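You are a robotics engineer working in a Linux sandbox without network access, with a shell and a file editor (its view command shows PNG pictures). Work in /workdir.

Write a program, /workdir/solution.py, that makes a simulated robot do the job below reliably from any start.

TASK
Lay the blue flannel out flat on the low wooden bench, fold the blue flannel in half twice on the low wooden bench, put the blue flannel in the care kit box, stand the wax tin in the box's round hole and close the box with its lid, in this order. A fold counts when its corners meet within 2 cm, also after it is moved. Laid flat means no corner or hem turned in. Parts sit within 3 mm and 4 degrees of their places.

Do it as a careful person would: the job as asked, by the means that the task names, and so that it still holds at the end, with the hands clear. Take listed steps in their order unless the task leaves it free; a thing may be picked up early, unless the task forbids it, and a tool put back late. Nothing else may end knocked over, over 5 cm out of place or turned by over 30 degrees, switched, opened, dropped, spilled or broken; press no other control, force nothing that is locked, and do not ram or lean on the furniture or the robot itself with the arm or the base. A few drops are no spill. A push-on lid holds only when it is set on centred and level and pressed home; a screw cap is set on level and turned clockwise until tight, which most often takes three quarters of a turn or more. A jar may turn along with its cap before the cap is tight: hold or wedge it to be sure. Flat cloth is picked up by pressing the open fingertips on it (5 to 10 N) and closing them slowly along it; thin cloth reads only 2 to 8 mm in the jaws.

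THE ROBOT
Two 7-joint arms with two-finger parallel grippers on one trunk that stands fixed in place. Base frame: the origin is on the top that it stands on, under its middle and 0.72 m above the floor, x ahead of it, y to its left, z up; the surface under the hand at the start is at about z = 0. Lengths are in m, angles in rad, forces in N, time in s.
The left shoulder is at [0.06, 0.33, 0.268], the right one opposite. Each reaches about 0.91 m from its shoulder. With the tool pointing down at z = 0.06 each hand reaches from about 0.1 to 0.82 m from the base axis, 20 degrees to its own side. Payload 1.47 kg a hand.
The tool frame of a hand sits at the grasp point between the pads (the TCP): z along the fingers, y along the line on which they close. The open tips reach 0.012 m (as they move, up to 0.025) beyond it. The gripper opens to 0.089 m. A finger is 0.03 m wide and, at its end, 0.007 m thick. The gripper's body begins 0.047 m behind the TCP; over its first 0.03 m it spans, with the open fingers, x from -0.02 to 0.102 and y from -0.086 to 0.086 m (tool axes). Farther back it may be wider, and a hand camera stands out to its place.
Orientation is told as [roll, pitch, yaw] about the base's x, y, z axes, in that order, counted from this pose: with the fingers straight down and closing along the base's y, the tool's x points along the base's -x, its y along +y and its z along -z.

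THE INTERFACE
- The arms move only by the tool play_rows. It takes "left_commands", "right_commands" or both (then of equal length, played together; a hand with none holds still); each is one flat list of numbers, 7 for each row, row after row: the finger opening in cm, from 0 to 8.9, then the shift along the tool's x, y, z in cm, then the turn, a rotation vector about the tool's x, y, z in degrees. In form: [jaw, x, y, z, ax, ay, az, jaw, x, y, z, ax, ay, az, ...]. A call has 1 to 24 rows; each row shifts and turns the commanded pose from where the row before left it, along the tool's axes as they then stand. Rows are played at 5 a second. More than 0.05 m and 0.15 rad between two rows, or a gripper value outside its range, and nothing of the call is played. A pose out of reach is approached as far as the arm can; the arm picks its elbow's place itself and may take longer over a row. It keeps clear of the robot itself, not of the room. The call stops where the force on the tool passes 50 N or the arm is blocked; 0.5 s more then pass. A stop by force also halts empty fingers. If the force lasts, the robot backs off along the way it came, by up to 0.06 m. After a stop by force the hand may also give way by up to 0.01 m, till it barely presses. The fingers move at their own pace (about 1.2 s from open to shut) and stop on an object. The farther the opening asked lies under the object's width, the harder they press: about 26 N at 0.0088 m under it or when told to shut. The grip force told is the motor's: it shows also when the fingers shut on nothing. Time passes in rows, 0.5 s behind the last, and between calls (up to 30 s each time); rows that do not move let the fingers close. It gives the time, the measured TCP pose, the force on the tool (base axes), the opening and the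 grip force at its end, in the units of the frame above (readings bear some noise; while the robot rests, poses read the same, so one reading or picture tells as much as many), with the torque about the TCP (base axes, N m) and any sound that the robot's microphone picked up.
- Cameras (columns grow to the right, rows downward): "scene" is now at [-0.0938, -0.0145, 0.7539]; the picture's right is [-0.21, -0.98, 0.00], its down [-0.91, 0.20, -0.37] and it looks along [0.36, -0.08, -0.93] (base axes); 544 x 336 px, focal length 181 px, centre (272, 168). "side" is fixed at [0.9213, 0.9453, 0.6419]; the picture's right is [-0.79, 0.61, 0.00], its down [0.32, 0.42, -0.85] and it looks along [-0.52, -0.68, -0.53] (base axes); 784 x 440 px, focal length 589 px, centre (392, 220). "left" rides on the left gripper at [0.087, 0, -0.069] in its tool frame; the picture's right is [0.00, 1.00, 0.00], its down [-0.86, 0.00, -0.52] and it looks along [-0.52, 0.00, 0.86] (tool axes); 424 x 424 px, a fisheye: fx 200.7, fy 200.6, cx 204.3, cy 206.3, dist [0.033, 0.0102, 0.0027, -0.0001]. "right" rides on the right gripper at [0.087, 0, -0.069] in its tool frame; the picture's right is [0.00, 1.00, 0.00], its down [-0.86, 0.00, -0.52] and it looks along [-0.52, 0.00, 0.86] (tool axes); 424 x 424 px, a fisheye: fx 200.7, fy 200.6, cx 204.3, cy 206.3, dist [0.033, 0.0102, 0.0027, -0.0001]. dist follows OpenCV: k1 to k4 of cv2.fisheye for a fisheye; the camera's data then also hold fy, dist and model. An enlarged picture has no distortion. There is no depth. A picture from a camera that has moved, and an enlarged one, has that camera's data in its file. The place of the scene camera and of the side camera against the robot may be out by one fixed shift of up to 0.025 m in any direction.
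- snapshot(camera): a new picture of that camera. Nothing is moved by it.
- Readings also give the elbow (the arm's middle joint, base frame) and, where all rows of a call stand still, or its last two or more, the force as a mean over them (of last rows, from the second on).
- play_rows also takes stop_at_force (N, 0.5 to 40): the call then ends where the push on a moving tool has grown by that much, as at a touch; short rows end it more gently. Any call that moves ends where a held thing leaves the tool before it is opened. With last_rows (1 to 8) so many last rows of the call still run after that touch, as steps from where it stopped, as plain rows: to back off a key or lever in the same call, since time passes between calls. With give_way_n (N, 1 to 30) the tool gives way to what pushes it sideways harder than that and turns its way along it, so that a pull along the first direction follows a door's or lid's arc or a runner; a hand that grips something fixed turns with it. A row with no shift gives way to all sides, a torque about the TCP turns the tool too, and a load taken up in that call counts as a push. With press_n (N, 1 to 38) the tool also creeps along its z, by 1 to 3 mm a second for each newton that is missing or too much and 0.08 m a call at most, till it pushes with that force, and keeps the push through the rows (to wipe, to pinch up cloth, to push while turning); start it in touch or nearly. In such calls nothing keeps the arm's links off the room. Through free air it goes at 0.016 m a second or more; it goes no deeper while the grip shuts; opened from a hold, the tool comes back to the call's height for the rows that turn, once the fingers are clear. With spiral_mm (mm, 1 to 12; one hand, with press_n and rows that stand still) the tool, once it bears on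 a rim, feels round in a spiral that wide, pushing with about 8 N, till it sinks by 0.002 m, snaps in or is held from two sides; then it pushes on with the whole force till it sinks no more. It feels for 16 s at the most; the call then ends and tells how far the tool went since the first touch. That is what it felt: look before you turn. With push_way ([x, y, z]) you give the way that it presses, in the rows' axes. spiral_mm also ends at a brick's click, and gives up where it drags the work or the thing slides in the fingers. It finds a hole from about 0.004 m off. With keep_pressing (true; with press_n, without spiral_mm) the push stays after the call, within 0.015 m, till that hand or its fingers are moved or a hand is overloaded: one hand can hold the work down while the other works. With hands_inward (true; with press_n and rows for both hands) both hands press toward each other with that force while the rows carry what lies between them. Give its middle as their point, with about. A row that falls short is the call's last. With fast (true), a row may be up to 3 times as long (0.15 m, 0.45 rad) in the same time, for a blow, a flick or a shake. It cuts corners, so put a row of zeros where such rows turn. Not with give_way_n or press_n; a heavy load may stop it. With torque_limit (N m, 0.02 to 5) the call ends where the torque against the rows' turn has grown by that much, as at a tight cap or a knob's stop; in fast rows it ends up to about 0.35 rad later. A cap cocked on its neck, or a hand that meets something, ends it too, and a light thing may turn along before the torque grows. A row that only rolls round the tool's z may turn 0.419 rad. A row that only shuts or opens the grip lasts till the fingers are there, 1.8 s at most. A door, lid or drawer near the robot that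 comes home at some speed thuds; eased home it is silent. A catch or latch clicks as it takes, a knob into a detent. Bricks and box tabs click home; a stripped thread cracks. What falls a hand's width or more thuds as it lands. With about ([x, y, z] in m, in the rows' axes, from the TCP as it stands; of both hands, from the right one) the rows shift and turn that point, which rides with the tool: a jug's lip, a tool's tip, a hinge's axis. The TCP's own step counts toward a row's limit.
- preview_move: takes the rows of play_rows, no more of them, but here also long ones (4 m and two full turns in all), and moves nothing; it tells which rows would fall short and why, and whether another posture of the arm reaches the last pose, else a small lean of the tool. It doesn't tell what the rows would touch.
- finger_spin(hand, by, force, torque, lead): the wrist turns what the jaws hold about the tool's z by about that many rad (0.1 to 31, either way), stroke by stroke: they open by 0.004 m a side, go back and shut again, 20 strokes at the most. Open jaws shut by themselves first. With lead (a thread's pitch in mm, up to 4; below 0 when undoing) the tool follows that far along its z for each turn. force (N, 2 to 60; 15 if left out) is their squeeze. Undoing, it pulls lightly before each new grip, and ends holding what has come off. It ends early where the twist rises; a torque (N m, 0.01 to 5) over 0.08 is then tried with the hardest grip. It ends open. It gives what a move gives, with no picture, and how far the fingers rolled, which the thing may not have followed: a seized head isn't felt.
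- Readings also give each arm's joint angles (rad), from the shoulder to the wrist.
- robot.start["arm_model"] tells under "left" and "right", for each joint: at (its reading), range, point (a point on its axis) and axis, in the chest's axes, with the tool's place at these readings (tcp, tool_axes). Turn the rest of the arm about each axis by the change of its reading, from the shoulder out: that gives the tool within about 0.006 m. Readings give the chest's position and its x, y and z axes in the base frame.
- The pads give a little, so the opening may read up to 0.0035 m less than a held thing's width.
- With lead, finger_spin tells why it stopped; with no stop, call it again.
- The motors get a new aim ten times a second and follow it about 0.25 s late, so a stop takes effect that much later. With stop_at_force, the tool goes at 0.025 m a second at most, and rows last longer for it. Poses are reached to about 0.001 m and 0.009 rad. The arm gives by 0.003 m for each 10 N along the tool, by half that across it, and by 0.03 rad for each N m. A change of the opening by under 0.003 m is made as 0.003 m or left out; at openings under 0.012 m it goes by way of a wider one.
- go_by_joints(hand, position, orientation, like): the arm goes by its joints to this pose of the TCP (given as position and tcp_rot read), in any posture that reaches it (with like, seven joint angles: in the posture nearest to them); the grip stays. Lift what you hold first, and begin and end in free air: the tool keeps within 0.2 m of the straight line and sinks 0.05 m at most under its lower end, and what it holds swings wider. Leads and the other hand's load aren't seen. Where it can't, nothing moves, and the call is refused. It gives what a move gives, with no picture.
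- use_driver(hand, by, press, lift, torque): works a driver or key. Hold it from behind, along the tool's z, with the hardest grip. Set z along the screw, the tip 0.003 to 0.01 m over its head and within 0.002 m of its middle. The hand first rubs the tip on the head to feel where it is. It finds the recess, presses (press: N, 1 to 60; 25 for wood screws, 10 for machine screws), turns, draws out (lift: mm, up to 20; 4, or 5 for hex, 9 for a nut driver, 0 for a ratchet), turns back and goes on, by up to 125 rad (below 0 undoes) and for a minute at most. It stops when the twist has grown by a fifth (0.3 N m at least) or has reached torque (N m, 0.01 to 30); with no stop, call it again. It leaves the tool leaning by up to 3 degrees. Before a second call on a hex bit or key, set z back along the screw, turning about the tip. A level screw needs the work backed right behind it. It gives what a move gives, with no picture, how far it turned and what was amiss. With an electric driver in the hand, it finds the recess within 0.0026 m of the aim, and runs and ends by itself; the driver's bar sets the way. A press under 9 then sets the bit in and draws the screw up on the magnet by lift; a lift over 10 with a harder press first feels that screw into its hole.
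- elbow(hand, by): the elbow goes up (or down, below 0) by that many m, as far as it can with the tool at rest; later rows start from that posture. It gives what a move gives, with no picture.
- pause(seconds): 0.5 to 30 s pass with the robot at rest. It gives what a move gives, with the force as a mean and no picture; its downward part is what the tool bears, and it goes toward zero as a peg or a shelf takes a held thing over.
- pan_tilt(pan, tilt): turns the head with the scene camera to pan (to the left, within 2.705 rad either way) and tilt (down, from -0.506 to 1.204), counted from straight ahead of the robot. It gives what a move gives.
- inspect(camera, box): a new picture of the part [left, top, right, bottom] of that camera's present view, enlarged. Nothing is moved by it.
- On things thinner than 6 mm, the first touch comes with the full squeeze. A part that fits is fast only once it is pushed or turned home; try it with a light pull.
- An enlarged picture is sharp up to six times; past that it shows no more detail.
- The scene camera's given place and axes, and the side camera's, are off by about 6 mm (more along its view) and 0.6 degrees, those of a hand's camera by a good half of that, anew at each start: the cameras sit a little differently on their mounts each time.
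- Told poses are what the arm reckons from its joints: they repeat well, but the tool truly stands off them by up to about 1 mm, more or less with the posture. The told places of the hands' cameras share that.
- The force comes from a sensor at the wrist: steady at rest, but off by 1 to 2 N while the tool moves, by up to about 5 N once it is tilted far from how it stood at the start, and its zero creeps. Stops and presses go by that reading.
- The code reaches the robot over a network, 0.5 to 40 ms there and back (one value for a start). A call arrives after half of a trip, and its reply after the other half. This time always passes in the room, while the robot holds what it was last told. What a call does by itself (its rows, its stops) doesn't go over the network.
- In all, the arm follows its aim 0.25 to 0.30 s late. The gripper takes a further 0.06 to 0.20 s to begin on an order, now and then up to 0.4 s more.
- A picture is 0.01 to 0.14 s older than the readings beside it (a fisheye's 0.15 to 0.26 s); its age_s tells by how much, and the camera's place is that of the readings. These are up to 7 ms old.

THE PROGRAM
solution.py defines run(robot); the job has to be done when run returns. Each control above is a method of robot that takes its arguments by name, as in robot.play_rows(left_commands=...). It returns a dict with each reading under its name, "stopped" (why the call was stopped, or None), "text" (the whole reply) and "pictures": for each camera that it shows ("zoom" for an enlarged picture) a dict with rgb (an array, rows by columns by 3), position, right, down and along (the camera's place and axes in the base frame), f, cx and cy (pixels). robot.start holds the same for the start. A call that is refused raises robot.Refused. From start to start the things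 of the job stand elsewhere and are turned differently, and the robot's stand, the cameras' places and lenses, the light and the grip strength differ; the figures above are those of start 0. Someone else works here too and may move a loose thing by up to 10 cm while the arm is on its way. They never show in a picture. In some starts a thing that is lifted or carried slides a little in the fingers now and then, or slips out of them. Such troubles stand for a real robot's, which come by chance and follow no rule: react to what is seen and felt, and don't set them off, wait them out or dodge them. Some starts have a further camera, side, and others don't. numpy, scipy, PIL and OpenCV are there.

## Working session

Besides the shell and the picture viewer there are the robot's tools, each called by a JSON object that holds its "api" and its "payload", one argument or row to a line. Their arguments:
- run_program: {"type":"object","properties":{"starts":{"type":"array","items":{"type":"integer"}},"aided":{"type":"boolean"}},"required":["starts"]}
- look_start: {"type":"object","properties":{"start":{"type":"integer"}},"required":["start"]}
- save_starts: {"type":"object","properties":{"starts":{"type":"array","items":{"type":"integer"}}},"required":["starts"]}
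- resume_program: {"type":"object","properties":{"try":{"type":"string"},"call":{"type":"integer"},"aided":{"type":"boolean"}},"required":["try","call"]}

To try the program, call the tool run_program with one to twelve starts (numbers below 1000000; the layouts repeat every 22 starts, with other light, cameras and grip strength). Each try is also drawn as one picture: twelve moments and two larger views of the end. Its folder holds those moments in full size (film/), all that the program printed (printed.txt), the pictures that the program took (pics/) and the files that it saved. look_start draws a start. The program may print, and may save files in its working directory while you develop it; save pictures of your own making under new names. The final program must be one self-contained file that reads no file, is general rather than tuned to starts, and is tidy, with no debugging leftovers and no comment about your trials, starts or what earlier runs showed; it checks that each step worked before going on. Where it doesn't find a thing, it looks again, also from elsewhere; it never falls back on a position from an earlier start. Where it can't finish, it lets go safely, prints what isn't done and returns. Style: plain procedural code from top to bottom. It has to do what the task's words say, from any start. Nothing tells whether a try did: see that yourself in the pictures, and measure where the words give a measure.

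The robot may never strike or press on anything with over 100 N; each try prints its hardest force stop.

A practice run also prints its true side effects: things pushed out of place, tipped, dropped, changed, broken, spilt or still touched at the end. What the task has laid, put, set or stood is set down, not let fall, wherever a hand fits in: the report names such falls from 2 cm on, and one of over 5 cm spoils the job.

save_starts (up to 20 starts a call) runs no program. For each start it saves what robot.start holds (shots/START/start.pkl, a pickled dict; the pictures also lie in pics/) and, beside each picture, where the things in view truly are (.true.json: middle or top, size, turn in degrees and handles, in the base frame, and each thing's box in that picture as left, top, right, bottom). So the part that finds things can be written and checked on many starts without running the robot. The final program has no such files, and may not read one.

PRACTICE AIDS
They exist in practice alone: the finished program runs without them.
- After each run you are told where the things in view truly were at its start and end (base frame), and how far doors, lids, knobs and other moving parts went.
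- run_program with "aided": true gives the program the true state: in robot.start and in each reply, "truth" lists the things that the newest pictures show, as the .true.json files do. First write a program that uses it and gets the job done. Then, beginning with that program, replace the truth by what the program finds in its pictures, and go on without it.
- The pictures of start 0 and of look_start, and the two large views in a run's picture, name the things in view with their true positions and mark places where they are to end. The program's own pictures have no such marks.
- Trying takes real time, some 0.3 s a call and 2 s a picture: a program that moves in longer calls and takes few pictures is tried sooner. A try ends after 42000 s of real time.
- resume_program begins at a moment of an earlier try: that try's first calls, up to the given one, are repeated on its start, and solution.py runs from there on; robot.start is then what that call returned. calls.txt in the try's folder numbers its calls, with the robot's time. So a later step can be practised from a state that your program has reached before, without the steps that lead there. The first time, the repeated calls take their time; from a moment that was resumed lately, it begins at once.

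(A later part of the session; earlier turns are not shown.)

```bash
cd /workdir && cat src/devlog.py && cat src/final.py && cat src/find.py && cat build.py
```

```text
import pickle, time, traceback
np.set_printoptions(precision=4, suppress=True, linewidth=200)
EVENTS = []
TAG = [""]
SIDECAM = {}
T0 = time.time()

def log(*a):
    with open("log.txt", "a") as f:
        print(f"[{ROBOT.get('clock', 0):6.1f} {time.time() - T0:5.0f}]", *a, file=f)

def note_picture(pic):
    EVENTS.append({"tag": TAG[0], "camera": pic["camera"], "position": pic["position"], "cx": pic["cx"], "clock": ROBOT["clock"], "truth": ROBOT.get("truth"),
                   "mount": {k: v.copy() for k, v in MOUNT.items()}, "pose": {h: measured(h) for h in HANDS}})
    pickle.dump(EVENTS, open("events.pkl", "wb"))

def truth(name):
    for e in [ROBOT] + EVENTS[::-1] + [ROBOT["robot"].start]:
        for t in e.get("truth") or []:
            if t["name"] == name:
                return t

def show(tag, *hands):
    for h in hands or HANDS:
        log(tag, h, measured(h), "F", ROBOT[h + "_wrist_force"], "w", ROBOT[h + "_grip_width"], ROBOT[h + "_grasp_force"], "q", ROBOT[h + "_joint angles"])

def spy(tag, point, size=0.2):
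    start = SIDECAM or ROBOT["robot"].start["pictures"]
    if "side" not in start:
        return
    TAG[0] = tag
    pic = start["side"]
    u, v = project(pic, point)
    r = size * pic["f"] / np.linalg.norm(point - pic["position"])
    box = np.clip([u - r, v - r * 0.56, u + r, v + r * 0.56], 0, [784, 440, 784, 440])
    if box[2] - box[0] > 20 and box[3] - box[1] > 10:
        picture("side", box)
    t = truth("blue flannel")
    log(tag, "true", t["own_corners"], t["top_z"], t["lies_open"])

STAT = []
V = {"steps": 1}

def check(name, place, share):
    t = truth({"box": "care kit box", "lid": "maple box lid", "tin": "red wax tin"}[name])
    if t:
        log("check", name, TAG[0], "share %.2f" % share, "err mm", ((place[:2] - t["centre"][:2]) * 1000).round(1), "deg", np.degrees(wrap(place[2] - np.radians(t["yaw"]), np.pi)).round(1) * (name != "tin"),
            "z", place[3].round(4), place[4:], "true", t["centre"], t["tilt"])

def cloth_stat(shown, view):
    t = truth("blue flannel")
    text = "\n %.0fs s%s a%.2f" % (ROBOT["clock"], shown, view["area"] / SIDE**2)
    if t:
        oc = np.array(t["own_corners"])
        d = np.sort(np.linalg.norm(oc[:, None] - oc[None], axis=-1)[np.triu_indices(4, 1)])
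        log("seen", shown, "true", t["own_corners"], t["lies_open"], t["top_z"])
        d = (d * 1000).round().astype(int)
        if d[0] > 240: text += " D%.0f/%.0f" % (1000 * (np.linalg.norm(oc[0] - oc[2]) - np.linalg.norm(oc[1] - oc[3])), 1000 * skew(view) * (1 if corner_name(corners_of(view)[0]) in "02" else -1))
        text += " %s o%.2f z%.0f" % (d[-1:] if d[-1] < 120 else d[:2] if d[1] < 120 else d[:4], t["lies_open"], t["top_z"] * 1000)
    STAT.append(text + ":")

def note_bite(hands):
    for hand in hands:
        show("bite", hand)
    STAT.append("/".join("%s%.1f" % (hand[0], width(hand) * 1000) for hand in hands))

def corner_name(point):
    t = truth("blue flannel")
    if not t:
        return "?"
    d = np.linalg.norm(np.array(t["own_corners"])[:, :2] - point, axis=1)
    return str(d.argmin()) if d.min() < 0.012 else "x"

def note_corners(corners):
    log("corners", [(corner_name(c["point"]), c["point"], round(c["doubt"], 1)) for c in corners])

def note_pair(corners, first, held):
    STAT.append("pair(%s)" % " ".join(h[0] + corner_name(corners[h]["point"]) + "*" * (h == first) for h in HANDS) + "drag%.0f" % (1000 * np.linalg.norm(held[:2] - corners[first]["grip"][:2])))

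def note_trouble(trouble):
    log(traceback.format_exc())
    STAT.append("!! " + str(trouble).replace("the commanded pose", "|").split("|")[0][:90])

def note_call(name):
    if name not in ("snapshot", "inspect"):
        with open("moves.txt", "a") as f:
            print("%.1f" % ROBOT["clock"], name, *[x for h in HANDS for x in (h[0], measured(h)[:4].round(3), np.round(ROBOT[h + "_joint angles"], 2), ROBOT[h + "_grip_width"], ROBOT[h + "_grasp_force"])], file=f)

def note_gather(grips, hem_hand=None):
    TAG[0] = "gathered"
    for hand in HANDS:
        show("gathered", hand); log("torque", ROBOT[hand + "_torque"])
    picture(hem_hand or "left", (130, 200, 290, 360))
    t = truth("blue flannel")
    if t:
        a, b = grips["left"][:2], grips["right"][:2]
        oc = np.array(t["own_corners"])
        STAT.append("sym" + ",".join("%.0f" % (1000 * v) for v in cross(unit(a - b), oc[:, :2] - a)))

def note_stack(view, expected):
    if expected < 1 or not squarely(view) or view["area"] > 0.6 * SIDE**2 or "creases" not in AT:
        return
    corners = corners_of(view)
    order = np.argsort(corners @ np.sum(AT["creases"], 0))[:1 if len(AT["creases"]) == 2 else 2]
    boxed = point_gaps(AT["flannel"], footprint("box")) < 0
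    for k in order:
        out = unit(unit(corners[k] - corners[k - 1]) + unit(corners[k] - corners[k - 3]))
        at = corners[k] - 0.012 * out
        yaw = best_turn("left", pose(at, 0.1, angle_of(-out), 0), 2 * np.pi)[3]
        for tag, height, ahead in (("stack above", 0.19, 0.0), ("stack aslant", 0.155, 0.11))[len(AT["creases"]) == 1:2 - boxed]:
            TAG[0] = "stack plain"
            try:
                pic = look_down(at, height, yaw, ahead=ahead)
            except Trouble:
                continue
            TAG[0] = tag
            enlarged(pic, np.c_[rectangle(at, 0, (0.06, 0.06)), np.full(4, 0.005)])

def stack_stat(view=None):
    if view: STAT.append("L%.0f" % (1000 * side_lengths(frame_of(view)).max()))
    t = truth("blue flannel")
    if t:
        oc = np.array(t["own_corners"])
        q = 1000 * (oc[:, :2] - oc[:, :2].mean(0))
        w, c = AT["creases"][-1], AT["creases"][0]
        STAT.append(" ".join("%d(%.0f %.0f z%.0f)" % (k, -q[k] @ w, -q[k] @ c, 1000 * oc[k, 2]) for k in range(4)))

def note_view(hand, tag):
    TAG[0] = "take " + tag
    show(tag, hand)
    picture(hand, (130, 200, 290, 360))

def note_profile(tag, point):
    TAG[0] = tag + " hand"
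    picture(V["hem hand"], (90, 110, 330, 350))
    t = truth("blue flannel")
    if t:
        oc, hand = np.array(t["own_corners"]), (measured("left") + measured("right")) / 2
        STAT.append("\n    %s %s" % (tag[5:], np.round(1000 * (hand[2] - oc[:, 2] if tag == "fold top" else (hand[:2] - oc[:, :2]) @ AT["creases"][-1])).astype(int)))
    spy(tag, point, 0.17)

def note_along(tag, way, first=False):
    TAG[0] = "iron " + tag
    picture(V["hem hand"], (90, 130, 330, 370))
    t = truth("blue flannel")
    if first:
        V["origin"] = measured(V["hem hand"])[:2]
    if t:
        oc = np.array(t["own_corners"])
        STAT.append("\n    %s %s z%.0f F%.1f" % (tag, np.round(1000 * (V["origin"] - oc[:, :2]) @ way).astype(int), 1000 * t["top_z"], ROBOT[V["hem hand"] + "_wrist_force"][2]))
    if V.get("spy"):
        spy("iron side " + tag, np.r_[V["origin"], 0.01], 0.07)

def note_moves(path):
    if not V.get("steps") or not truth("blue flannel"): return
    for p in path:
        must(move({"left": p}, step=0.02))
        TAG[0] = "draw"; picture("left", (60, 100, 360, 400))
        STAT.append("\n    z%.0f w%.1f" % (1000 * p[2], 1000 * width("left"))); stack_stat()
    path[:] = path[-1]

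def note_side(tag):
    if not V.get("steps") or not truth("blue flannel"): return
    TAG[0] = "draw " + tag; picture("left", (120, 190, 300, 370))
    t = truth("blue flannel")
    STAT.append("\n    %s w%.1f top%.0f" % (tag, 1000 * width("left"), 1000 * t["top_z"])); stack_stat()


def note_flap(tag, hands, size):
    if not V.get("steps") or not truth("blue flannel"): return
    for hand in hands or ["left"]:
        TAG[0] = "flap " + tag; picture(hand, (120, 170, 300, 350))
    t = truth("blue flannel")
    oc = np.array(t["own_corners"]); q = 1000 * (oc[:, :2] - V["origin"])
    STAT.append("\n    %s w%.1f/%.1f top%.0f " % (tag, 1000 * width("left"), 1000 * width("right"), 1000 * t["top_z"]) + " ".join("%d(%.0f %.0f z%.0f)" % (k, -q[k] @ V["out"], -q[k] @ AT["creases"][0], 1000 * oc[k, 2]) for k in range(4)))
    if size: spy("flap side " + tag, np.r_[np.mean([p[:2] for p in hands.values()], 0), 0.02], size)


def note_origin(near, far, out, hem_hand):
    V.update(origin=near, out=out)
    STAT.append("hem %s axis%.0f far%.0f" % (hem_hand[0], np.degrees(angle_of(out)), -1000 * (far - near) @ out))


def note_load(tag, grips, out):
    for hand, grip in grips.items():
        now = np.r_[ROBOT[hand + "_wrist_force"], ROBOT[hand + "_torque"]]
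        if tag == "free":
            V["free", hand] = now
            continue
        d = now - V["free", hand]
        STAT.append("%s(z%.1f Fz%.1f Fo%.1f inner%.2f)" % (hand[0], 1000 * measured(hand)[2], d[2], d[:2] @ out, 0.5 + (d[3:5] @ left_of(out) + 0.0245 * d[:2] @ out) / ((grip[6] + 0.007) * max(d[2], 1))))
# ---------------------------------------------------------------- the job

def run(robot):
    ROBOT.update(robot.start, robot=robot)
    undone = ["folding the flannel and putting it in the box", "standing the tin in its hole", "closing the box"]
    try:
        persist(survey)
        STAT.append("@%.0f\n" % ROBOT["clock"])
        pack_flannel()
        STAT.append("@%.0f\n" % ROBOT["clock"])
        undone.pop(0)
        persist(place_tin)
        stack_stat()
        STAT.append("@%.0f\n" % ROBOT["clock"])
        undone.pop(0)
        persist(place_lid)
        STAT.append("@%.0f\n" % ROBOT["clock"])
        print("Done: the flannel and the tin are in the box and the lid is on.")
    except (GivenUp, *MISHAPS) as reason:
        note_trouble(reason)
        print("Not done: %s (%s)." % (", ".join(undone), reason))
    try:
        free_hands()
        travel({})
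    except Trouble as trouble:
        print("The hands could not be parked: %s." % trouble)
    log("STAT", *STAT)

# ---------------------------------------------------------------- looking for things

SWEEPS = ([(0.69, 0.27), (0.47, 0.05), (0.25, -0.17)], [(0.3, 0.45), (0.55, -0.05), (0.22, 0.02)])
MIDDLE = np.array([0.45, 0.05])


def sweep(k):
    """Pictures of the whole bench, from high up."""
    TAG[0] = "sweep"
    return [look_down(xy, 0.42, -2.4, ahead=0.04) for xy in SWEEPS[k % 2]]


def guess(name, pics, centre, half):
    """A thing's place in these pictures, or None. The lid may lie on the bench, on the box or against it."""
    rough, fit, heights = {"box": (rough_box, fit_box, [RIM]), "lid": (rough_lid, fit_lid, [LID_TOP, LID_SEATED, 0.03]),
                           "tin": (rough_tin, fit_rings, [TIN_TOP, TIN_TOP + 0.01])}[name]
    best, most = None, -1.0
    for z in [None] * (name == "box" and name in AT) + heights:
        place = rough(pics, centre, half, z) if z else AT[name]
        if place is not None:
            place, share = fit(pics, place)
            best, most = (place, share) if share > most else (best, most)
        if most > 0.7:
            break
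    return best, most


def search(name, pics=None):
    """The rough place of a thing, wherever on the bench it is."""
    for k in range(4):
        pics = pics or sweep(k)
        if name == "flannel":
            views = [view for view in (cloth_view(pic, pic["position"], 0.45) for pic in pics) if view]
            place = max(views, key=lambda view: view["area"] * (1 + view["whole"]))["centre"] if views else None
        else:
            place = guess(name, pics, MIDDLE, 0.55)[0]
        if place is not None:
            return place
        pics = None
    raise Trouble("the %s is nowhere to be seen" % name)


def locate(name, yaw=None):
    """Measures the box, the lid or the tin from above; returns that picture."""
    for k in range(5):
        TAG[0] = name
        pic = look_down(AT[name], 0.22 if name == "tin" else 0.33, yaw, aside=(0, 0, 0.03, -0.03, 0)[k])
        place, share = guess(name, [pic], AT[name], 0.3)
        if place is None or (k == 2 and share < 0.4):
            AT[name] = search(name)
            continue
        if name == "tin":
            check(name, place, share)
            TAG[0] = "tin zoom"
            place, share = fit_rings([enlarged(pic, np.c_[rectangle(place, 0, (0.11, 0.11)), np.full(4, place[3])])], place)
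        moved, AT[name] = np.linalg.norm(place[:2] - AT[name][:2]), place
        check(name, place, share)
        if moved < 0.03 and share > (0.5 if k < 3 else 0.25):
            return pic
    raise Trouble("could not measure the " + name)


def margin_round(outline, margin):
    out = outline - outline.mean(0)
    return np.c_[outline + margin * out / np.linalg.norm(out, axis=1)[:, None], np.zeros(len(out))]


def see_flannel(height):
    """A view of the whole flannel from above, from an enlarged picture if that shows it whole."""
    for _ in range(5):
        TAG[0] = "flannel"
        z = 0.012 if "box" in AT and point_gaps(AT["flannel"], footprint("box")) < 0 else 0.002
        view = cloth_view(look_down(AT["flannel"], height), AT["flannel"], z=z)
        if view is None:
            AT["flannel"] = search("flannel")
            continue
        AT["flannel"] = (view["outline"].min(0) + view["outline"].max(0)) / 2
        if view["whole"]:
            TAG[0] = "zoom"
            close = cloth_view(enlarged(view["pic"], margin_round(view["outline"], 0.02)), AT["flannel"], z=z)
            return close if close and close["whole"] else view
        height = min(height + 0.06, 0.45)
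    raise Trouble("could not see the whole flannel")


def circle(hand, outline, enlarge=True):
    """Plain and enlarged pictures of what lies within an outline, from up to four sides."""
    centre, radius = cv2.minEnclosingCircle(outline.astype(np.float32))
    centre, height = np.array(centre), np.clip(2 * radius + 0.05, 0.28, 0.4)
    turns = angle_of(centre - SHOULDER[hand]) - 1.0 - 0.95 * np.arange(4)
    plain, close = [], []
    for yaw, ahead, aside, higher in zip(turns, (0.07, 0.04, 0.03, 0.08), (0.06, -0.06, 0.06, -0.06), (0.04, 0, 0, 0.04)):
        p = look_pose(hand, centre, height + higher, yaw, ahead, aside)
        if holds(other(hand)) and route_gap([(hand, p)]) < 0.015:
            continue
        TAG[0] = "survey"
        plain.append(look_from(hand, p))
        TAG[0] = "close"
        if enlarge:
            close.append(enlarged(plain[-1], margin_round(outline, 0.02)))
    if not MOUNT[hand].any():
        calibrate(hand, ROBOT["bench pictures"] + plain, centre)
        ROBOT["bench pictures"] += plain
    return plain, close


def corners_around(hand, outline):
    """The likely corners of the flannel within an outline, and the flannel's own outline."""
    plain, close = ([view for view in (cloth_view(pic, outline.mean(0), 0.32) for pic in pics) if view] for pics in circle(hand, outline))
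    if not plain:
        raise Trouble("the flannel is not where it was")
    corners = likely_corners(close)
    note_corners(corners)
    return corners, max(plain, key=lambda view: view["area"] * (1 + view["whole"]))["outline"]


def find_things(pics):
    for name in ("box", "lid", "tin"):
        AT[name] = search(name, pics)
        check(name, AT[name], 1)


def survey():
    """Finds all four things, and how the left camera sits on its hand."""
    pics = sweep(0)
    learn_bench(pics)
    ROBOT["bench pictures"] = list(pics)
    AT["flannel"] = search("flannel", pics)
    for k in range(3):
        circle("left", rectangle(AT["flannel"] + 0.1 * np.sign(k) * heading(2.5 * k), 0, (0.2, 0.2)), enlarge=False)
        if MOUNT["left"].any():
            find_things(pics)
            return True
    raise Trouble("could not find how the camera sits on the hand")
"""build.py MAIN [PATIENCE] -> solution.py with the development logs; build.py tidy -> without them."""
import sys,ast,os,re
main=sys.argv[1]; tidy=main=='tidy'
parts=['head']+['devlog']*(not tidy)+['vis','clothvis','motion','rigid','plan','find','clothact','rigidact']+(['state'] if main[0]=='l' else [])+['final' if tidy else main]
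s='\n'.join(open(f'/workdir/src/{p}.py').read() for p in parts)
if len(sys.argv)>2: s=s.replace('PATIENCE = 1200','PATIENCE = '+sys.argv[2])
s=s.replace('XVAR',os.environ.get('VAR','{}'))
if tidy:
    dev=r'(log|spy|show|check|note_\w+|cloth_stat|stack_stat|STAT\.append)\(|TAG\[0\] ='
    s=''.join(l for l in s.splitlines(True) if not re.match(r'\s*(if [^\n]*: )?(%s)'%dev,l))
    out=[]; L=s.splitlines(True)
    for i,l in enumerate(L):
        m=re.match(r'(\s*)(except .*) as (\w+):\n',l)
        if m:
            body=''
            for n in L[i+1:]:
                if n.strip() and len(n)-len(n.lstrip())<=len(m[1]): break
                body+=n
            if not re.search(r'\b%s\b'%m[3],body): l=m[1]+m[2]+':\n'
        out.append(l)
    s=re.sub(r'\n{4,}','\n\n\n',''.join(out))
    s=re.sub(r'([^\n])\n\n(# -----)',r'\1\n\n\n\2',s)
ast.parse(s); open('/workdir/solution.py','w').write(s)
```

```bash
cd /workdir && sed -n 225,460p src/clothact.py
```

```text
        chord = corner["point"] - found["point"]
        misfit = max(np.linalg.norm(chord) - 0.305, 0) * 200 + max(0.23 - np.linalg.norm(chord), 0) * 20 + 2.5 * (1 - found["hems"][side] @ unit(chord))
        choices.append((found["doubt"] + misfit + 10 * min(np.linalg.norm(found["point"] - near), 0.1) + (side == corner["side"]), dict(found, side=side)))
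    for (doubt, found), more in product(sorted(choices, key=lambda choice: choice[0]), (0, 1)):
        if doubt < 8 and np.linalg.norm(corner["point"] - found["point"]) > 0.12:
            corners = {first: dict(corner, side=1 - found["side"]), hand: with_grip(found, misses + more)}
            plan = finger_room(corners[hand]["grip"]) > 0.002 and reach_room(hand, corners[hand]["grip"][:2], 0.02) > -0.01 and spread_plan(corners, first, corner["grip"])
            log("second", doubt, corners[hand], bool(plan))
            if plan:
                note_pair(corners, first, corner["grip"])
                return corners, plan
    raise Trouble("no second corner can be taken")


def trail(hand, end):
    """Lays what hangs from one hand out in a line, from above the anchor to the end."""
    must(move({hand: [leaned(hand, changed(end, xy=hanging_anchor(hand), z=0.3)), end]}, step=0.035))
    AT["flannel"] = (hanging_anchor(hand) + end[:2]) / 2


def hanging_anchor(hand):
    return work_place(-1)[0] + np.array([0.04, -0.17] if hand == "left" else [0.0, 0.19])


def pull_taut(plan):
    """Moves the raised hands apart till the hem between them pulls; returns half their distance."""
    tops, along = {hand: path[4] for hand, path in plan["paths"].items()}, plan["along"]
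    middle, pulls = (tops["left"][:2] + tops["right"][:2]) / 2, []
    for half in plan["halves"]:
        must(move({hand: leaned(hand, changed(tops[hand], xy=middle + sign * along * half)) for hand, sign in zip(HANDS, (1, -1))}))
        pulls.append((np.array(ROBOT["right_wrist_force"]) - ROBOT["left_wrist_force"])[:2] @ along / 2)
        if pulls[-1] > min(pulls[0], 0.3) + 0.6:
            break
    log("span", 2 * half, np.round(pulls, 2))
    STAT.append("span%.0f" % (2000 * half))
    return half - 0.002 * (pulls[-1] > 2)


def lay_out(plan):
    """Lifts the flannel by the two corners held and lays it down, its lower hem grazing the bench so that it trails."""
    paths, along, back = plan["paths"], plan["along"], plan["back"]
    must(move({hand: leaned(hand, path[3]) for hand, path in paths.items()}, step=0.025))
    if not all(map(holds, HANDS)):
        raise Trouble("a corner slipped out of the fingers")
    half = pull_taut(plan)
    must(move({hand: [leaned(hand, changed(paths[hand][5], xy=plan["line"] + back * behind + sign * along * half, z=z))
                      for behind, z in plan.get("descent", ((0.22, 0.237), (0.03, 0.022), (0, 0.007)))] for hand, sign in zip(HANDS, (1, -1))}, step=0.03))
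    let_go(HANDS)
    AT.update(flannel=plan["centre"], hem=-back, creases=plan.get("creases", []))


def spread(view, misses, teased):
    """Takes the flannel by two neighbouring corners and lays it out; tells what came of it. Where one slips, the other is kept."""
    first, corners, plan, look_again = first_corner(view, misses)
    pleated = {hand: corner for hand, corner in corners.items() if "doubt" in corner and min(corner["runs"]) < (52, 32, 0)[min(teased, 2)]}
    if pleated and view["area"] < 0.9 * SIDE**2:
        tease(pleated)
        return "teased"
    path = plan["paths"][first]
    corner, near = dict(corners[first], grip=path[0]), corners[other(first)]["point"]
    if not take_corner(first, corner, misses):
        return "missed"
    misses = 0
    must(move({first: [leaned(first, changed(p, z=0.012 + 0.018 * look_again, jaw=0)) for p in path[:2]] + [leaned(first, path[1])]}, step=0.025))
    for _ in range(4):
        if look_again:
            corners, plan = second_corner(first, carried_corner(corner, measured(first)), near, misses)
        hand, look_again, corner = other(first), True, dict(corner, side=corners[first]["side"])
        corners = {first: corner, hand: dict(corners[hand], grip=plan["paths"][hand][2])}
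        near = corners[hand]["point"]
        if not take_corner(hand, corners[hand], misses):
            misses += 1
            continue
        try:
            lay_out(plan)
            return "spread"
        except Trouble:
            STAT.append("slip")
            if holds("left") == holds("right"):
                raise
        first = "left" if holds("left") else "right"
        corner = corners[first]
        move({other(first): leaned(other(first), changed(measured(other(first)), z=max(measured(other(first))[2], 0.12), jaw=0.04))})
        travel({})
        end = dragged(first, carried_corner(corner, measured(first)), hanging_anchor(first))
        end[3] = within_turn(first, end[:2], end[3])
        trail(first, end)
        near = end[:2] + 0.26 * unit(hanging_anchor(first) - end[:2])
    raise Trouble("the flannel would not spread")


def peel_plan(view, out):
    """Two places on the flannel along the side that faces out, and the hands' paths from there to the work place; or None."""
    spots, reach = view["points"][cv2.distanceTransform(view["mask"], cv2.DIST_L2, 3) > 24][::3, :2], view["outline"] @ out
    bared = 2 * np.clip(np.ptp(reach) - 0.15, 0, 0.014) * (len(AT["creases"]) == 1)
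    spots = spots[spots @ out < reach.max() - 0.024 - bared]
    if not len(spots):
        return None
    ends = np.array([spots[(spots @ (out + 0.7 * sign * left_of(out))).argmax()] for sign in (1, -1)])
    ends = max(ends, ends[::-1], key=lambda ends: pair_room(*ends))
    across, half = unit(ends[0] - ends[1]), np.linalg.norm(ends[0] - ends[1]) / 2
    if not 0.04 < half < 0.135:
        return None
    trailing = -np.sign(left_of(across) @ out)
    centre, along = work_place(trailing)
    back, turn = trailing * left_of(along), wrap(angle_of(along) - angle_of(across))
    line, lean = centre - back * (SIDE / 2 - 0.03), np.clip(10 * (0.075 - half), 0, 0.25)
    for askew in sorted(product((0, 1.1, -1.1), repeat=2), key=np.linalg.norm):
        paths = {}
        for hand, end, sign, by in zip(HANDS, ends, (1, -1), askew):
            yaw = angle_of(-sign * across) + by
            grip = leaned(hand, pose(end, 0.005, yaw, 0.035, -lean * heading(yaw)))
            top, down = (leaned(hand, pose(line + behind * back + half * sign * along, z, yaw + turn, 0, -lean * heading(yaw + turn)))
                         for behind, z in ((0.36, 0.34), (0, 0.01)))
            paths[hand] = [changed(grip, z=0.1), grip, grip, leaned(hand, changed(grip, z=0.16, jaw=0)), top, down]
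        paths = all(finger_room(path[1]) > 0.002 and reach_room(hand, path[1][:2], 0.04) > 0 for hand, path in paths.items()) and best_turns(paths)
        if paths:
            STAT.append("askew%.1f/%.1f" % askew)
            return {"paths": paths, "centre": centre, "along": along, "back": back, "line": line, "halves": np.arange(half - 0.002, 0.137, 0.006),
                    "creases": [spun(way, turn) for way in AT["creases"] if way @ out > -0.7], "descent": ((0.24, 0.27), (0.01, 0.04), (-0.008, 0.025), (0, 0.007))}
    return None


def peel(view):
    """Lifts the flannel by two places of its top layer, so that its folds fall open, and lays it out. It is taken at the
    side opposite its last crease, else at its longest. Tells whether the hands had room to."""
    sides = np.roll(frame_of(view), -1, 0) - frame_of(view)
    outs = np.array([-left_of(unit(side)) for side in sides])
    for k in np.argsort(outs @ (AT["creases"][-1] + AT["creases"][0] / 2) if AT["creases"] else -np.linalg.norm(sides, axis=1)):
        plan = peel_plan(view, outs[k])
        if plan:
            STAT.append("peel%.0f/%.0f" % (np.degrees(angle_of(outs[k])), 2000 * plan["halves"][0] + 4))
            travel({hand: path[0] for hand, path in plan["paths"].items()})
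            skim({hand: path[1] for hand, path in plan["paths"].items()}, 0.0052 if len(AT["creases"]) == 2 else 0.0033)
            lay_out(plan)
            return True
    return False


def drag_out(view):
    """Lifts the flannel with the left hand, wherever there is room to take it, and lays it down in a line."""
    depth = cv2.distanceTransform(view["mask"], cv2.DIST_L2, 3)
    spots = view["points"][depth > min(28, 0.7 * depth.max())][::7, :2]
    gaps = np.array([point_gaps(spots, thing) for thing in things()])
    gaps[0] = np.abs(gaps[0] + WALL / 2)
    room = np.minimum(gaps.min(0) - 0.035, 0.75 - np.linalg.norm(spots - SHOULDER["left"], axis=1))
    free_corner, AT["creases"] = view["centre"] - 0.04 * sum(AT["creases"]), []
    spot = spots[(np.linalg.norm(spots - view["centre"], axis=1) + 5 * (spots - view["centre"]) @ (free_corner - view["centre"]) + 10 * np.minimum(room, 0)).argmax()]
    grip = best_turn("left", leaned("left", pose(spot, 0.01, angle_of(np.subtract(*frame_of(view)[:2])), 0.035)))
    travel({"left": changed(grip, z=0.1)})
    skim({"left": grip}, 0.0033)
    must(move({"left": leaned("left", changed(grip, z=0.2, jaw=0))}, step=0.03))
    anchor = hanging_anchor("left")
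    end = drag_end("left", anchor, anchor)
    yaw = within_turn("left", end, grip[3])
    must(move({"left": leaned("left", pose((anchor + end) / 2, 0.41, yaw, 0))}, rest=4))
    trail("left", pose(end, 0.008, yaw, 0))
    let_go(["left"])


def stroke(paths, press):
    """Glides shut fingertips over the flannel, which lays over what stands up, then presses and draws them on. Tells
    whether they had room to."""
    paths = all(paths.values()) and (best_turns(paths) if len(paths) > 1 else {hand: best_turn(hand, path) for hand, path in paths.items()})
    if not paths:
        return False
    travel({hand: leaned(hand, changed(path[0], z=0.08)) for hand, path in paths.items()})
    come_down({hand: path[0] for hand, path in paths.items()})
    must(move({hand: path[1] for hand, path in paths.items()}, step=0.008))
    rows = max(7, int(np.linalg.norm([path[2] - path[1] for path in paths.values()], axis=1).max() / 0.007))
    play({hand: [path[1]] * 3 + list(np.linspace(path[1], path[2], rows)) for hand, path in paths.items()}, press_n=press)
    must(move({hand: [changed(measured(hand), z=0.04), leaned(hand, changed(measured(hand), z=0.1, jaw=0.04))] for hand in paths}))
    return True


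def free_stretch(hand, start, way, length, lead=0, height=0.007):
    """Where a stroke comes down to a height, lead millimetres along its way, and the ends of as much of it as there is
    room for; or None."""
    stops = [leaned(hand, pose(start + 0.001 * k * way, 0.005, angle_of(way) + np.pi / 2, 0)) for k in range(min(lead, 0), round(1000 * length) + 1)]
    stops = stops[:np.cumprod([finger_room(p) > 0.002 and reach_room(hand, p[:2], 0.06) > 0 for p in stops]).sum()]
    return stops and [changed(stops[:max(lead, 0) + 1][-1], z=height), stops[:max(-lead, 0) + 1][-1], stops[-1]]


def smooth(view, done):
    """Strokes the two corners of a hem outward; done holds the ways that the stroked hems faced. First comes the hem that
    the hands held, which stands up in a ridge and is pushed over inward before it is drawn out, then the shortest hem,
    then the opposite one."""
    corners, kind = corners_of(view), (0, 1, 2, 1)[len(done)]
    lengths, outward = side_lengths(corners), np.array([-left_of(unit(side)) for side in np.roll(corners, -1, 0) - corners])
    for k in np.argsort(lengths if kind == 1 else outward @ (done[-1] if kind else -AT["hem"])):
        ends, paths = max(corners[[[k, (k + 1) % 4], [(k + 1) % 4, k]]], key=lambda ends: pair_room(*ends)), {}
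        for hand, (end, far) in zip(HANDS, (ends, ends[::-1])):
            diagonal, apart = unit(end - corners.mean(0)), unit(end - far)
            if kind:
                paths[hand] = free_stretch(hand, end - 0.012 * diagonal, unit(diagonal + 0.75 * apart), 0.028 + 0.6 * (SIDE - lengths[k]), -30)
            else:
                paths[hand] = free_stretch(hand, end - 0.016 * apart - 0.015 * outward[k], unit(outward[k] + 0.2 * apart),
                                           0.024 + SIDE - min(lengths[k - 1], lengths[k - 3]), 12, 0.017)
        if stroke(paths, 4):
            STAT.append("hem%d %.0f " % (kind, 1000 * lengths[k]) + "/".join("%s%s:%.0f" % (h[0], corner_name(e), 1000 * np.linalg.norm(paths[h][2][:2] - paths[h][1][:2])) for h, e in zip(HANDS, ends)))
            return done.append(outward[k])
    raise Trouble("no hem can be stroked")


def skew(view):
    """By how much the diagonal from the first corner is longer than the other."""
    corners = corners_of(view)
    return np.linalg.norm(corners[0] - corners[2]) - np.linalg.norm(corners[1] - corners[3])


def diagonal_turn(view):
    """The direction of the diagonal from the first corner as a doubled angle, so that the other diagonal has the opposite one."""
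    corners = corners_of(view)
    return heading(2 * angle_of(corners[0] - corners[2]))


def square_up(view, excess):
    """Stretches the diagonal that is too short: cloth gives on the bias, and the corners of a skewed square don't meet in a fold."""
    corners, k, pull = corners_of(view), int(excess > 0), abs(excess) / 2.9 + 0.0044
    for inset in (0.045, 0.065, 0.085):
        for ends in sorted(corners[[[k, k + 2], [k + 2, k]]], key=lambda ends: -pair_room(*ends)):
            ways = [unit(end - corners.mean(0)) for end in ends]
            if stroke({hand: free_stretch(hand, end - inset * way, way, pull) for hand, end, way in zip(HANDS, ends, ways)}, 5):
                STAT.append("diag %s%s in%.0f pull%.1f" % (corner_name(ends[0]), corner_name(ends[1]), 1000 * inset, 1000 * pull))
                return
    raise Trouble("the flannel can't be pulled square")


# ---------------------------------------------------------------- folding the flannel

def tipped(p, way, angle):
    """The pose with the wrist tipped along way about the fingertips."""
    return pose_of(p[:3], Rot.from_rotvec(np.r_[left_of(way) * angle, 0]).as_matrix() @ tool_axes(p), p[3], p[6])


def leave_crease(hands, way, ahead, rise, opening):
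```

```bash
cd /workdir && cat src/head.py src/motion.py
```

```text
from itertools import combinations, permutations, product

import cv2
import numpy as np
from scipy.ndimage import gaussian_filter1d, map_coordinates, maximum_filter1d
from scipy.optimize import least_squares
from scipy.spatial.transform import Rotation as Rot

HALF_PX = 0.5
HANDS = ("left", "right")
SHOULDER = {"left": np.array([0.06, 0.33]), "right": np.array([0.06, -0.33])}
FINGERS_DOWN = np.diag([-1.0, 1.0, -1.0])
TIP = 0.025                      # the shut fingertips lie this far beyond the TCP
OPEN = 0.089
SIDE = 0.295                     # of the square flannel
ABSENT = 9.0                     # the height, in a plan, of a hand that is not there yet
BOXED = 3                        # the flannel's stage after 0, 1 and 2 folds
PATIENCE = 1200                  # s; after this the flannel isn't laid out again

ROBOT = {}                       # the robot and its newest readings
JAW = {"left": OPEN, "right": OPEN}
AT = {"creases": []}             # where the things were last seen, and how the flannel lies


class Trouble(Exception):
    """A step that could not be finished."""


class Undone(Exception):
    """The flannel has to be laid out anew."""


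class GivenUp(Exception):
    """A part of the job that can't be done."""


MISHAPS = (Trouble, ValueError, IndexError, cv2.error)       # the last three: a picture that makes no sense

# ---------------------------------------------------------------- moving
# A pose is [x, y, z, yaw, lean x, lean y, opening]: the place of the shut fingertips, the unwrapped turn about the
# vertical, a lean as a level rotation vector, and the finger opening.

STILL = np.array([0.003, 0.003, 0.003, 0.02, 0.02, 0.02])


def call(name, **arguments):
    try:
        reply = getattr(ROBOT["robot"], name)(**arguments)
    except ROBOT["robot"].Refused as refusal:
        raise Trouble("refused: %s" % refusal)
    ROBOT.update(reply)
    note_call(name)
    return reply


def other(hand):
    return HANDS[hand == "left"]


def heading(angle):
    return np.stack([np.cos(angle), np.sin(angle)], -1)


def angle_of(v):
    return np.arctan2(v[..., 1], v[..., 0])


def wrap(angle, period=2 * np.pi):
    return (angle + period / 2) % period - period / 2


def left_of(v):
    return np.stack([-v[..., 1], v[..., 0]], -1)


def pose(xy, z, yaw, jaw, toward=(0.0, 0.0)):
    """toward: the level direction that the wrist leans to, as long as the lean in rad."""
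    xy, toward = np.asarray(xy, float), np.asarray(toward)
    return np.stack(np.broadcast_arrays(xy[..., 0], xy[..., 1], z, yaw, -toward[..., 1], toward[..., 0], jaw), -1)


def toward_of(p):
    return -left_of(p[..., 4:6])


def tool_axes(p):
    return (Rot.from_rotvec([p[4], p[5], 0]) * Rot.from_euler("z", p[3])).as_matrix() @ FINGERS_DOWN


def pose_of(tip, axes, about, jaw):
    """The pose of fingertips with these tool axes, its yaw within half a turn of about."""
    lean = np.cross([0, 0, 1.0], -axes[:, 2])
    lean = unit(lean) * np.arctan2(np.linalg.norm(lean), -axes[2, 2])
    upright = Rot.from_rotvec(-lean).as_matrix() @ axes @ FINGERS_DOWN
    return np.r_[tip, about + wrap(angle_of(upright[:2, 0]) - about), lean[:2], jaw]


def measured(hand):
    axes = Rot.from_euler("xyz", ROBOT[hand + "_tcp_rot"]).as_matrix() @ FINGERS_DOWN
    tip = np.array(ROBOT[hand + "_position"]) + TIP * axes[:, 2]
    wrist = ROBOT[hand + "_joint angles"][6] * (1 if hand == "left" else -1)
    return pose_of(tip, axes, angle_of(tip[:2] - SHOULDER[hand]) - np.pi + wrist, JAW[hand])


def width(hand):
    return ROBOT[hand + "_grip_width"]


def holds(hand):
    return JAW[hand] == 0 and width(hand) > 0.0008


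def must(stopped):
    if stopped:
        raise Trouble(stopped)


def changed(p, xy=None, z=None, yaw=None, jaw=None, toward=None):
    return pose(p[:2] if xy is None else xy, p[2] if z is None else z, p[3] if yaw is None else yaw,
                p[6] if jaw is None else jaw, toward_of(p) if toward is None else toward)


def play(tracks, **options):
    """Plays rows of poses, one list for each hand that moves."""
    rows = {}
    for hand, track in tracks.items():
        track = [measured(hand)] + list(track)
        axes = [tool_axes(p) for p in track]
        tcp = [p[:3] - TIP * a[:, 2] for p, a in zip(track, axes)]
        rows[hand] = [[np.clip(track[k + 1][6], 0, OPEN) * 100, *(axes[k].T @ (tcp[k + 1] - tcp[k]) * 100),
                       *Rot.from_matrix(axes[k].T @ axes[k + 1]).as_rotvec(degrees=True)] for k in range(len(track) - 1)]
    for first in range(0, len(rows[hand]), 24):
        part = {hand: np.round(r[first:first + 24], 4) for hand, r in rows.items()}
        reply = call("play_rows", **{hand + "_commands": r.ravel().tolist() for hand, r in part.items()}, **options)
        JAW.update({hand: r[-1, 0] / 100 for hand, r in part.items()})
        if reply["stopped"]:
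            log("stopped", reply["stopped"])
            return reply["stopped"]
    for hand, track in tracks.items():
        if np.linalg.norm((measured(hand) - track[-1])[:3]) > 0.012 and "press_n" not in options:
            log("fell short", hand, track[-1], reply["text"])
            return "the %s hand fell short" % hand
    return None


def move(paths, step=0.04, turn=0.13, jaw_step=1.0, rest=0, **options):
    """Moves one hand or both through the given poses in straight lines; tells why it was stopped, if it was."""
    paths = {hand: np.vstack([measured(hand), path]) for hand, path in paths.items()}
    tracks = {hand: [] for hand in paths}
    steps = np.broadcast_to(step, len(next(iter(paths.values()))) - 1)
    for k, length in enumerate(steps):
        count = 1
        for path in paths.values():
            d = path[k + 1] - path[k]
            count = max(count, np.linalg.norm(d[:3]) / length, np.linalg.norm(d[3:6]) / turn, abs(d[6]) / jaw_step)
        count = int(np.ceil(count - 1e-6))
        for hand, path in paths.items():
            tracks[hand] += list(np.linspace(path[k], path[k + 1], count + 1)[1:])
    return play({hand: track + track[-1:] * rest for hand, track in tracks.items()}, **options)


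def segment_gap(a, b, c, d):
    """Distance between the segments ab and cd; below zero where they cross."""
    def to_segment(p, s, t):
        along = np.clip(((p - s) * (t - s)).sum(-1) / (((t - s) ** 2).sum(-1) + 1e-12), 0, 1)
        return np.linalg.norm(p - s - along[..., None] * (t - s), axis=-1)
    gap = np.minimum(np.minimum(to_segment(a, c, d), to_segment(b, c, d)), np.minimum(to_segment(c, a, b), to_segment(d, a, b)))
    crossing = (cross(b - a, c - a) * cross(b - a, d - a) < 0) & (cross(d - c, a - c) * cross(d - c, b - c) < 0)
    return np.where(crossing, -gap, gap)


def reach_room(hand, xy, leaning=0.0):
    """How far inside its working range a hand is at this place: upright, or reaching that much farther by leaning."""
    out, from_other = (np.linalg.norm(xy - SHOULDER[side], axis=-1) for side in (hand, other(hand)))
    return np.min([0.71 + leaning - out, out - 0.25, from_other + leaning / 2 - 0.19, np.linalg.norm(xy, axis=-1) - 0.16], 0)


def pair_room(left, right):
    apart = segment_gap(SHOULDER["left"], left, SHOULDER["right"], right) - 0.10
    return np.minimum(np.minimum(reach_room("left", left), reach_room("right", right)), apart)


def hand_balls(hand, p):
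    """Balls that enclose a hand and its forearm: centres and radii."""
    linkage = 0.025 + p[6] / 2
    local = np.array([[0, 0, -0.015, 0.02], [0, linkage, -0.06, 0.02], [0, -linkage, -0.06, 0.02], [0, 0.02, -0.1, 0.04],
                      [0, -0.02, -0.1, 0.04], [0, 0.02, -0.14, 0.04], [0, -0.02, -0.14, 0.04], [0, 0, -0.2, 0.047], [0, 0, -0.26, 0.05],
                      [0.094, 0, -0.11, 0.025], [0.06, 0, -0.135, 0.015], [-0.036, 0, -0.125, 0.023]])
    centres = p[:3] + local[:, :3] @ tool_axes(p).T
    back = np.r_[SHOULDER[hand], 0.55] - centres[8]
    forearm = centres[8] + np.outer([0.076, 0.15, 0.22, 0.29], unit(back))
    return np.vstack([centres, forearm]), np.r_[local[:, 3], [0.058] * 4]


def hands_gap(left, right):
    (a, ra), (b, rb) = hand_balls("left", left), hand_balls("right", right)
    return (np.linalg.norm(a[:, None] - b[None], axis=-1) - ra[:, None] - rb[None]).min()


def way_gap(left, right):
    """The least gap between the hands along two paths that are followed together."""
    return min(hands_gap(a, b) for k in range(len(left) - 1)
               for a, b in zip(np.linspace(left[k], left[k + 1], 9), np.linspace(right[k], right[k + 1], 9)))


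def wrist_turn(hand, p):
    """About how far the last joint is turned from its middle in a pose."""
    out = p[..., :2] - SHOULDER[hand]
    return p[..., 3] - angle_of(out) + np.pi - 1.6 * cross(out, toward_of(p)) / np.linalg.norm(out, axis=-1)


def wrist_room(hand, path):
    """How far the wrist stays from the ends of its turn along a path."""
    return 3.05 - np.abs(wrist_turn(hand, np.asarray(path))).max()


def leaned(hand, p):
    """The pose with the wrist leaned as far as it has to be: toward a shoulder that is far off, away from the other arm's."""
    out, from_other = p[:2] - SHOULDER[hand], p[:2] - SHOULDER[other(hand)]
    short = np.linalg.norm(out) - (0.056 + np.sqrt(0.649**2 - (p[2] + 0.004) ** 2))
    for way, lean in ((-unit(out), min(short / 0.24, 0.6)), (unit(from_other), min(5 * (0.21 - np.linalg.norm(from_other)), 0.3))):
        if lean > 0:
            p = changed(p, toward=toward_of(p) + way * max(lean - toward_of(p) @ way, 0))
    return p


def within_reach(hand, p):
    wrist = p[:3] - 0.325 * tool_axes(p)[:, 2]
    return np.hypot(np.linalg.norm(wrist[:2] - SHOULDER[hand]) - 0.076, wrist[2] - 0.321) < 0.645


def turned(path, by):
    return np.asarray(path) + [0, 0, 0, by, 0, 0, 0]


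def best_turn(hand, path, period=np.pi):
    """The path with the hand turned by whole periods so that the wrist has room and least to turn."""
    now = measured(hand)[3]
    choices = [turned(path, k * period) for k in range(-8, 9)]
    return min(choices, key=lambda c: abs(np.atleast_2d(c)[0, 3] - now) - 30 * min(wrist_room(hand, c) - 0.4, 0))


def best_turns(paths):
    """As best_turn for two hands, which also have to keep clear of each other; None where they can't. A hand that holds
    something stays turned as it is."""
    choices = {hand: [c for c in (turned(paths[hand], k * np.pi) for k in ([0] if holds(hand) else range(-5, 6))) if wrist_room(hand, c) > 0.1]
               for hand in HANDS}
    best, least = None, np.inf
    for left, right in product(choices["left"], choices["right"]):
        gap = way_gap(left, right)
        cost = -300 * min(gap - 0.025, 0) + sum(abs(c[0, 3] - measured(hand)[3]) - 20 * min(wrist_room(hand, c) - 0.4, 0)
                                                for hand, c in zip(HANDS, (left, right)))
        if gap > 0.004 and cost < least:
            best, least = {"left": left, "right": right}, cost
    return best


def within_turn(hand, xy, yaw):
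    toward = angle_of(xy - SHOULDER[hand])
    return np.clip(yaw, toward - 5.6, toward - 0.65)


def parked(hand):
    xy, now = SHOULDER[hand] + 0.33 * heading(-0.6 if hand == "right" else 0.45), measured(hand)
    return pose(xy, 0.2, within_turn(hand, xy, now[3]), now[6])


def arc(hand, start, end):
    """About the poses that a hand passes when its joints turn evenly from one pose to the other."""
    path, out = np.linspace(start, end, 12), np.array([start[:2], end[:2]]) - SHOULDER[hand]
    path[:, :2] = SHOULDER[hand] + np.linspace(*np.linalg.norm(out, axis=1), 12)[:, None] * heading(np.linspace(*angle_of(out), 12))
    return path


def go(hand, p):
    """Brings a hand to a pose by its joints, with the elbow above the line from the shoulder to the hand."""
    if (np.abs(p - measured(hand))[:6] < STILL).all() and abs(ROBOT[hand + "_joint angles"][2]) < 0.2:
        return
    axes, out, sign = tool_axes(p), angle_of(p[:2] - SHOULDER[hand]), -1 if hand == "left" else 1
    try:
        stopped = call("go_by_joints", hand=hand, position=(p[:3] - TIP * axes[:, 2]).tolist(),
                       orientation=Rot.from_matrix(axes @ FINGERS_DOWN).as_euler("xyz").tolist(),
                       like=[sign * out, 0.1, 0, 2.1, 0, 0.9, sign * (out - p[3] - np.pi)])["stopped"]
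    except Trouble as refusal:
        log("refused", hand, p, refusal)
        STAT.append("refused")
        stopped = move({hand: arc(hand, measured(hand), changed(p, jaw=JAW[hand]))[1:]})
    if stopped:
        raise Trouble("the %s hand was stopped on its way: %s" % (hand, stopped))


def route_gap(route):
    """The least gap between the hands when they go to these poses one after the other."""
    at, least = {hand: measured(hand) for hand in HANDS}, np.inf
    for hand, goal in route:
        for at[hand] in arc(hand, at[hand], goal)[1:]:
            least = min(least, hands_gap(at["left"], at["right"]))
    return least


def travel(goals):
    """Brings hands to new poses, well above the bench and clear of each other. An empty hand that has no goal steps aside."""
    goals = {**{hand: parked(hand) for hand in HANDS if not holds(hand)}, **goals}
    legs, aside = list(goals.items()), [(hand, parked(hand)) for hand in goals]
    routes = [before + after for before in ([], aside[:1], aside[1:], aside, aside[::-1]) for after in (legs, legs[::-1])]
    now = {hand: measured(hand) for hand in HANDS}
    last = hands_gap(*({**now, **goals}[hand] for hand in HANDS))
    route = max(routes, key=lambda route: min(route_gap(route), 0.03, last - 0.002))
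    if route_gap(route) < min(0.0, hands_gap(now["left"], now["right"]) - 0.002):
        raise Trouble("the hands would meet")
    for hand, goal in route:
        go(hand, goal)


def picture(camera, box=None):
    reply = call("snapshot", camera=camera) if box is None else call("inspect", camera=camera, box=[int(v) for v in box])
    pic = dict(reply["pictures"][camera if box is None else "zoom"], camera=camera)
    note_picture(pic)
    return pic


def enlarged(pic, points):
    """A new, enlarged picture of the part of a camera's present view that holds these points."""
    uv = project(pic, points)
    size = np.clip(np.ptp(uv, axis=0).max(), 72, 420)
    corner = np.clip((uv.min(0) + uv.max(0) - size) / 2, 0, 423 - size)
    return picture(pic["camera"], [*corner, *(corner.astype(int) + int(size))])


def look_pose(hand, xy, height, yaw, ahead=None, aside=0.0):
    """The pose that holds the hand's camera at this height with the place that far ahead of it and to its left, or as near
    to that as the robot's own body allows."""
    ahead = 0.13 * height if ahead is None else ahead
    xy = xy + (0.087 - ahead) * heading(yaw) - aside * left_of(heading(yaw))
    for post, least in ((np.zeros(2), 0.17), (SHOULDER[other(hand)], 0.23), (SHOULDER[hand], 0.25)):
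        xy = post + unit(xy - post) * max(np.linalg.norm(xy - post), least)
    return leaned(hand, pose(xy, height - 0.094, within_turn(hand, xy, yaw), OPEN))


def look_from(hand, p):
    travel({hand: p})
    play({hand: [changed(measured(hand), jaw=OPEN)]})
    return picture(hand)


def look_down(xy, height, yaw=None, **offsets):
    """A picture from the left hand above a place."""
    xy = np.asarray(xy, float)[:2]
    yaw = within_turn("left", xy, measured("left")[3] if yaw is None else yaw)
    return look_from("left", look_pose("left", xy, height, yaw, **offsets))
```

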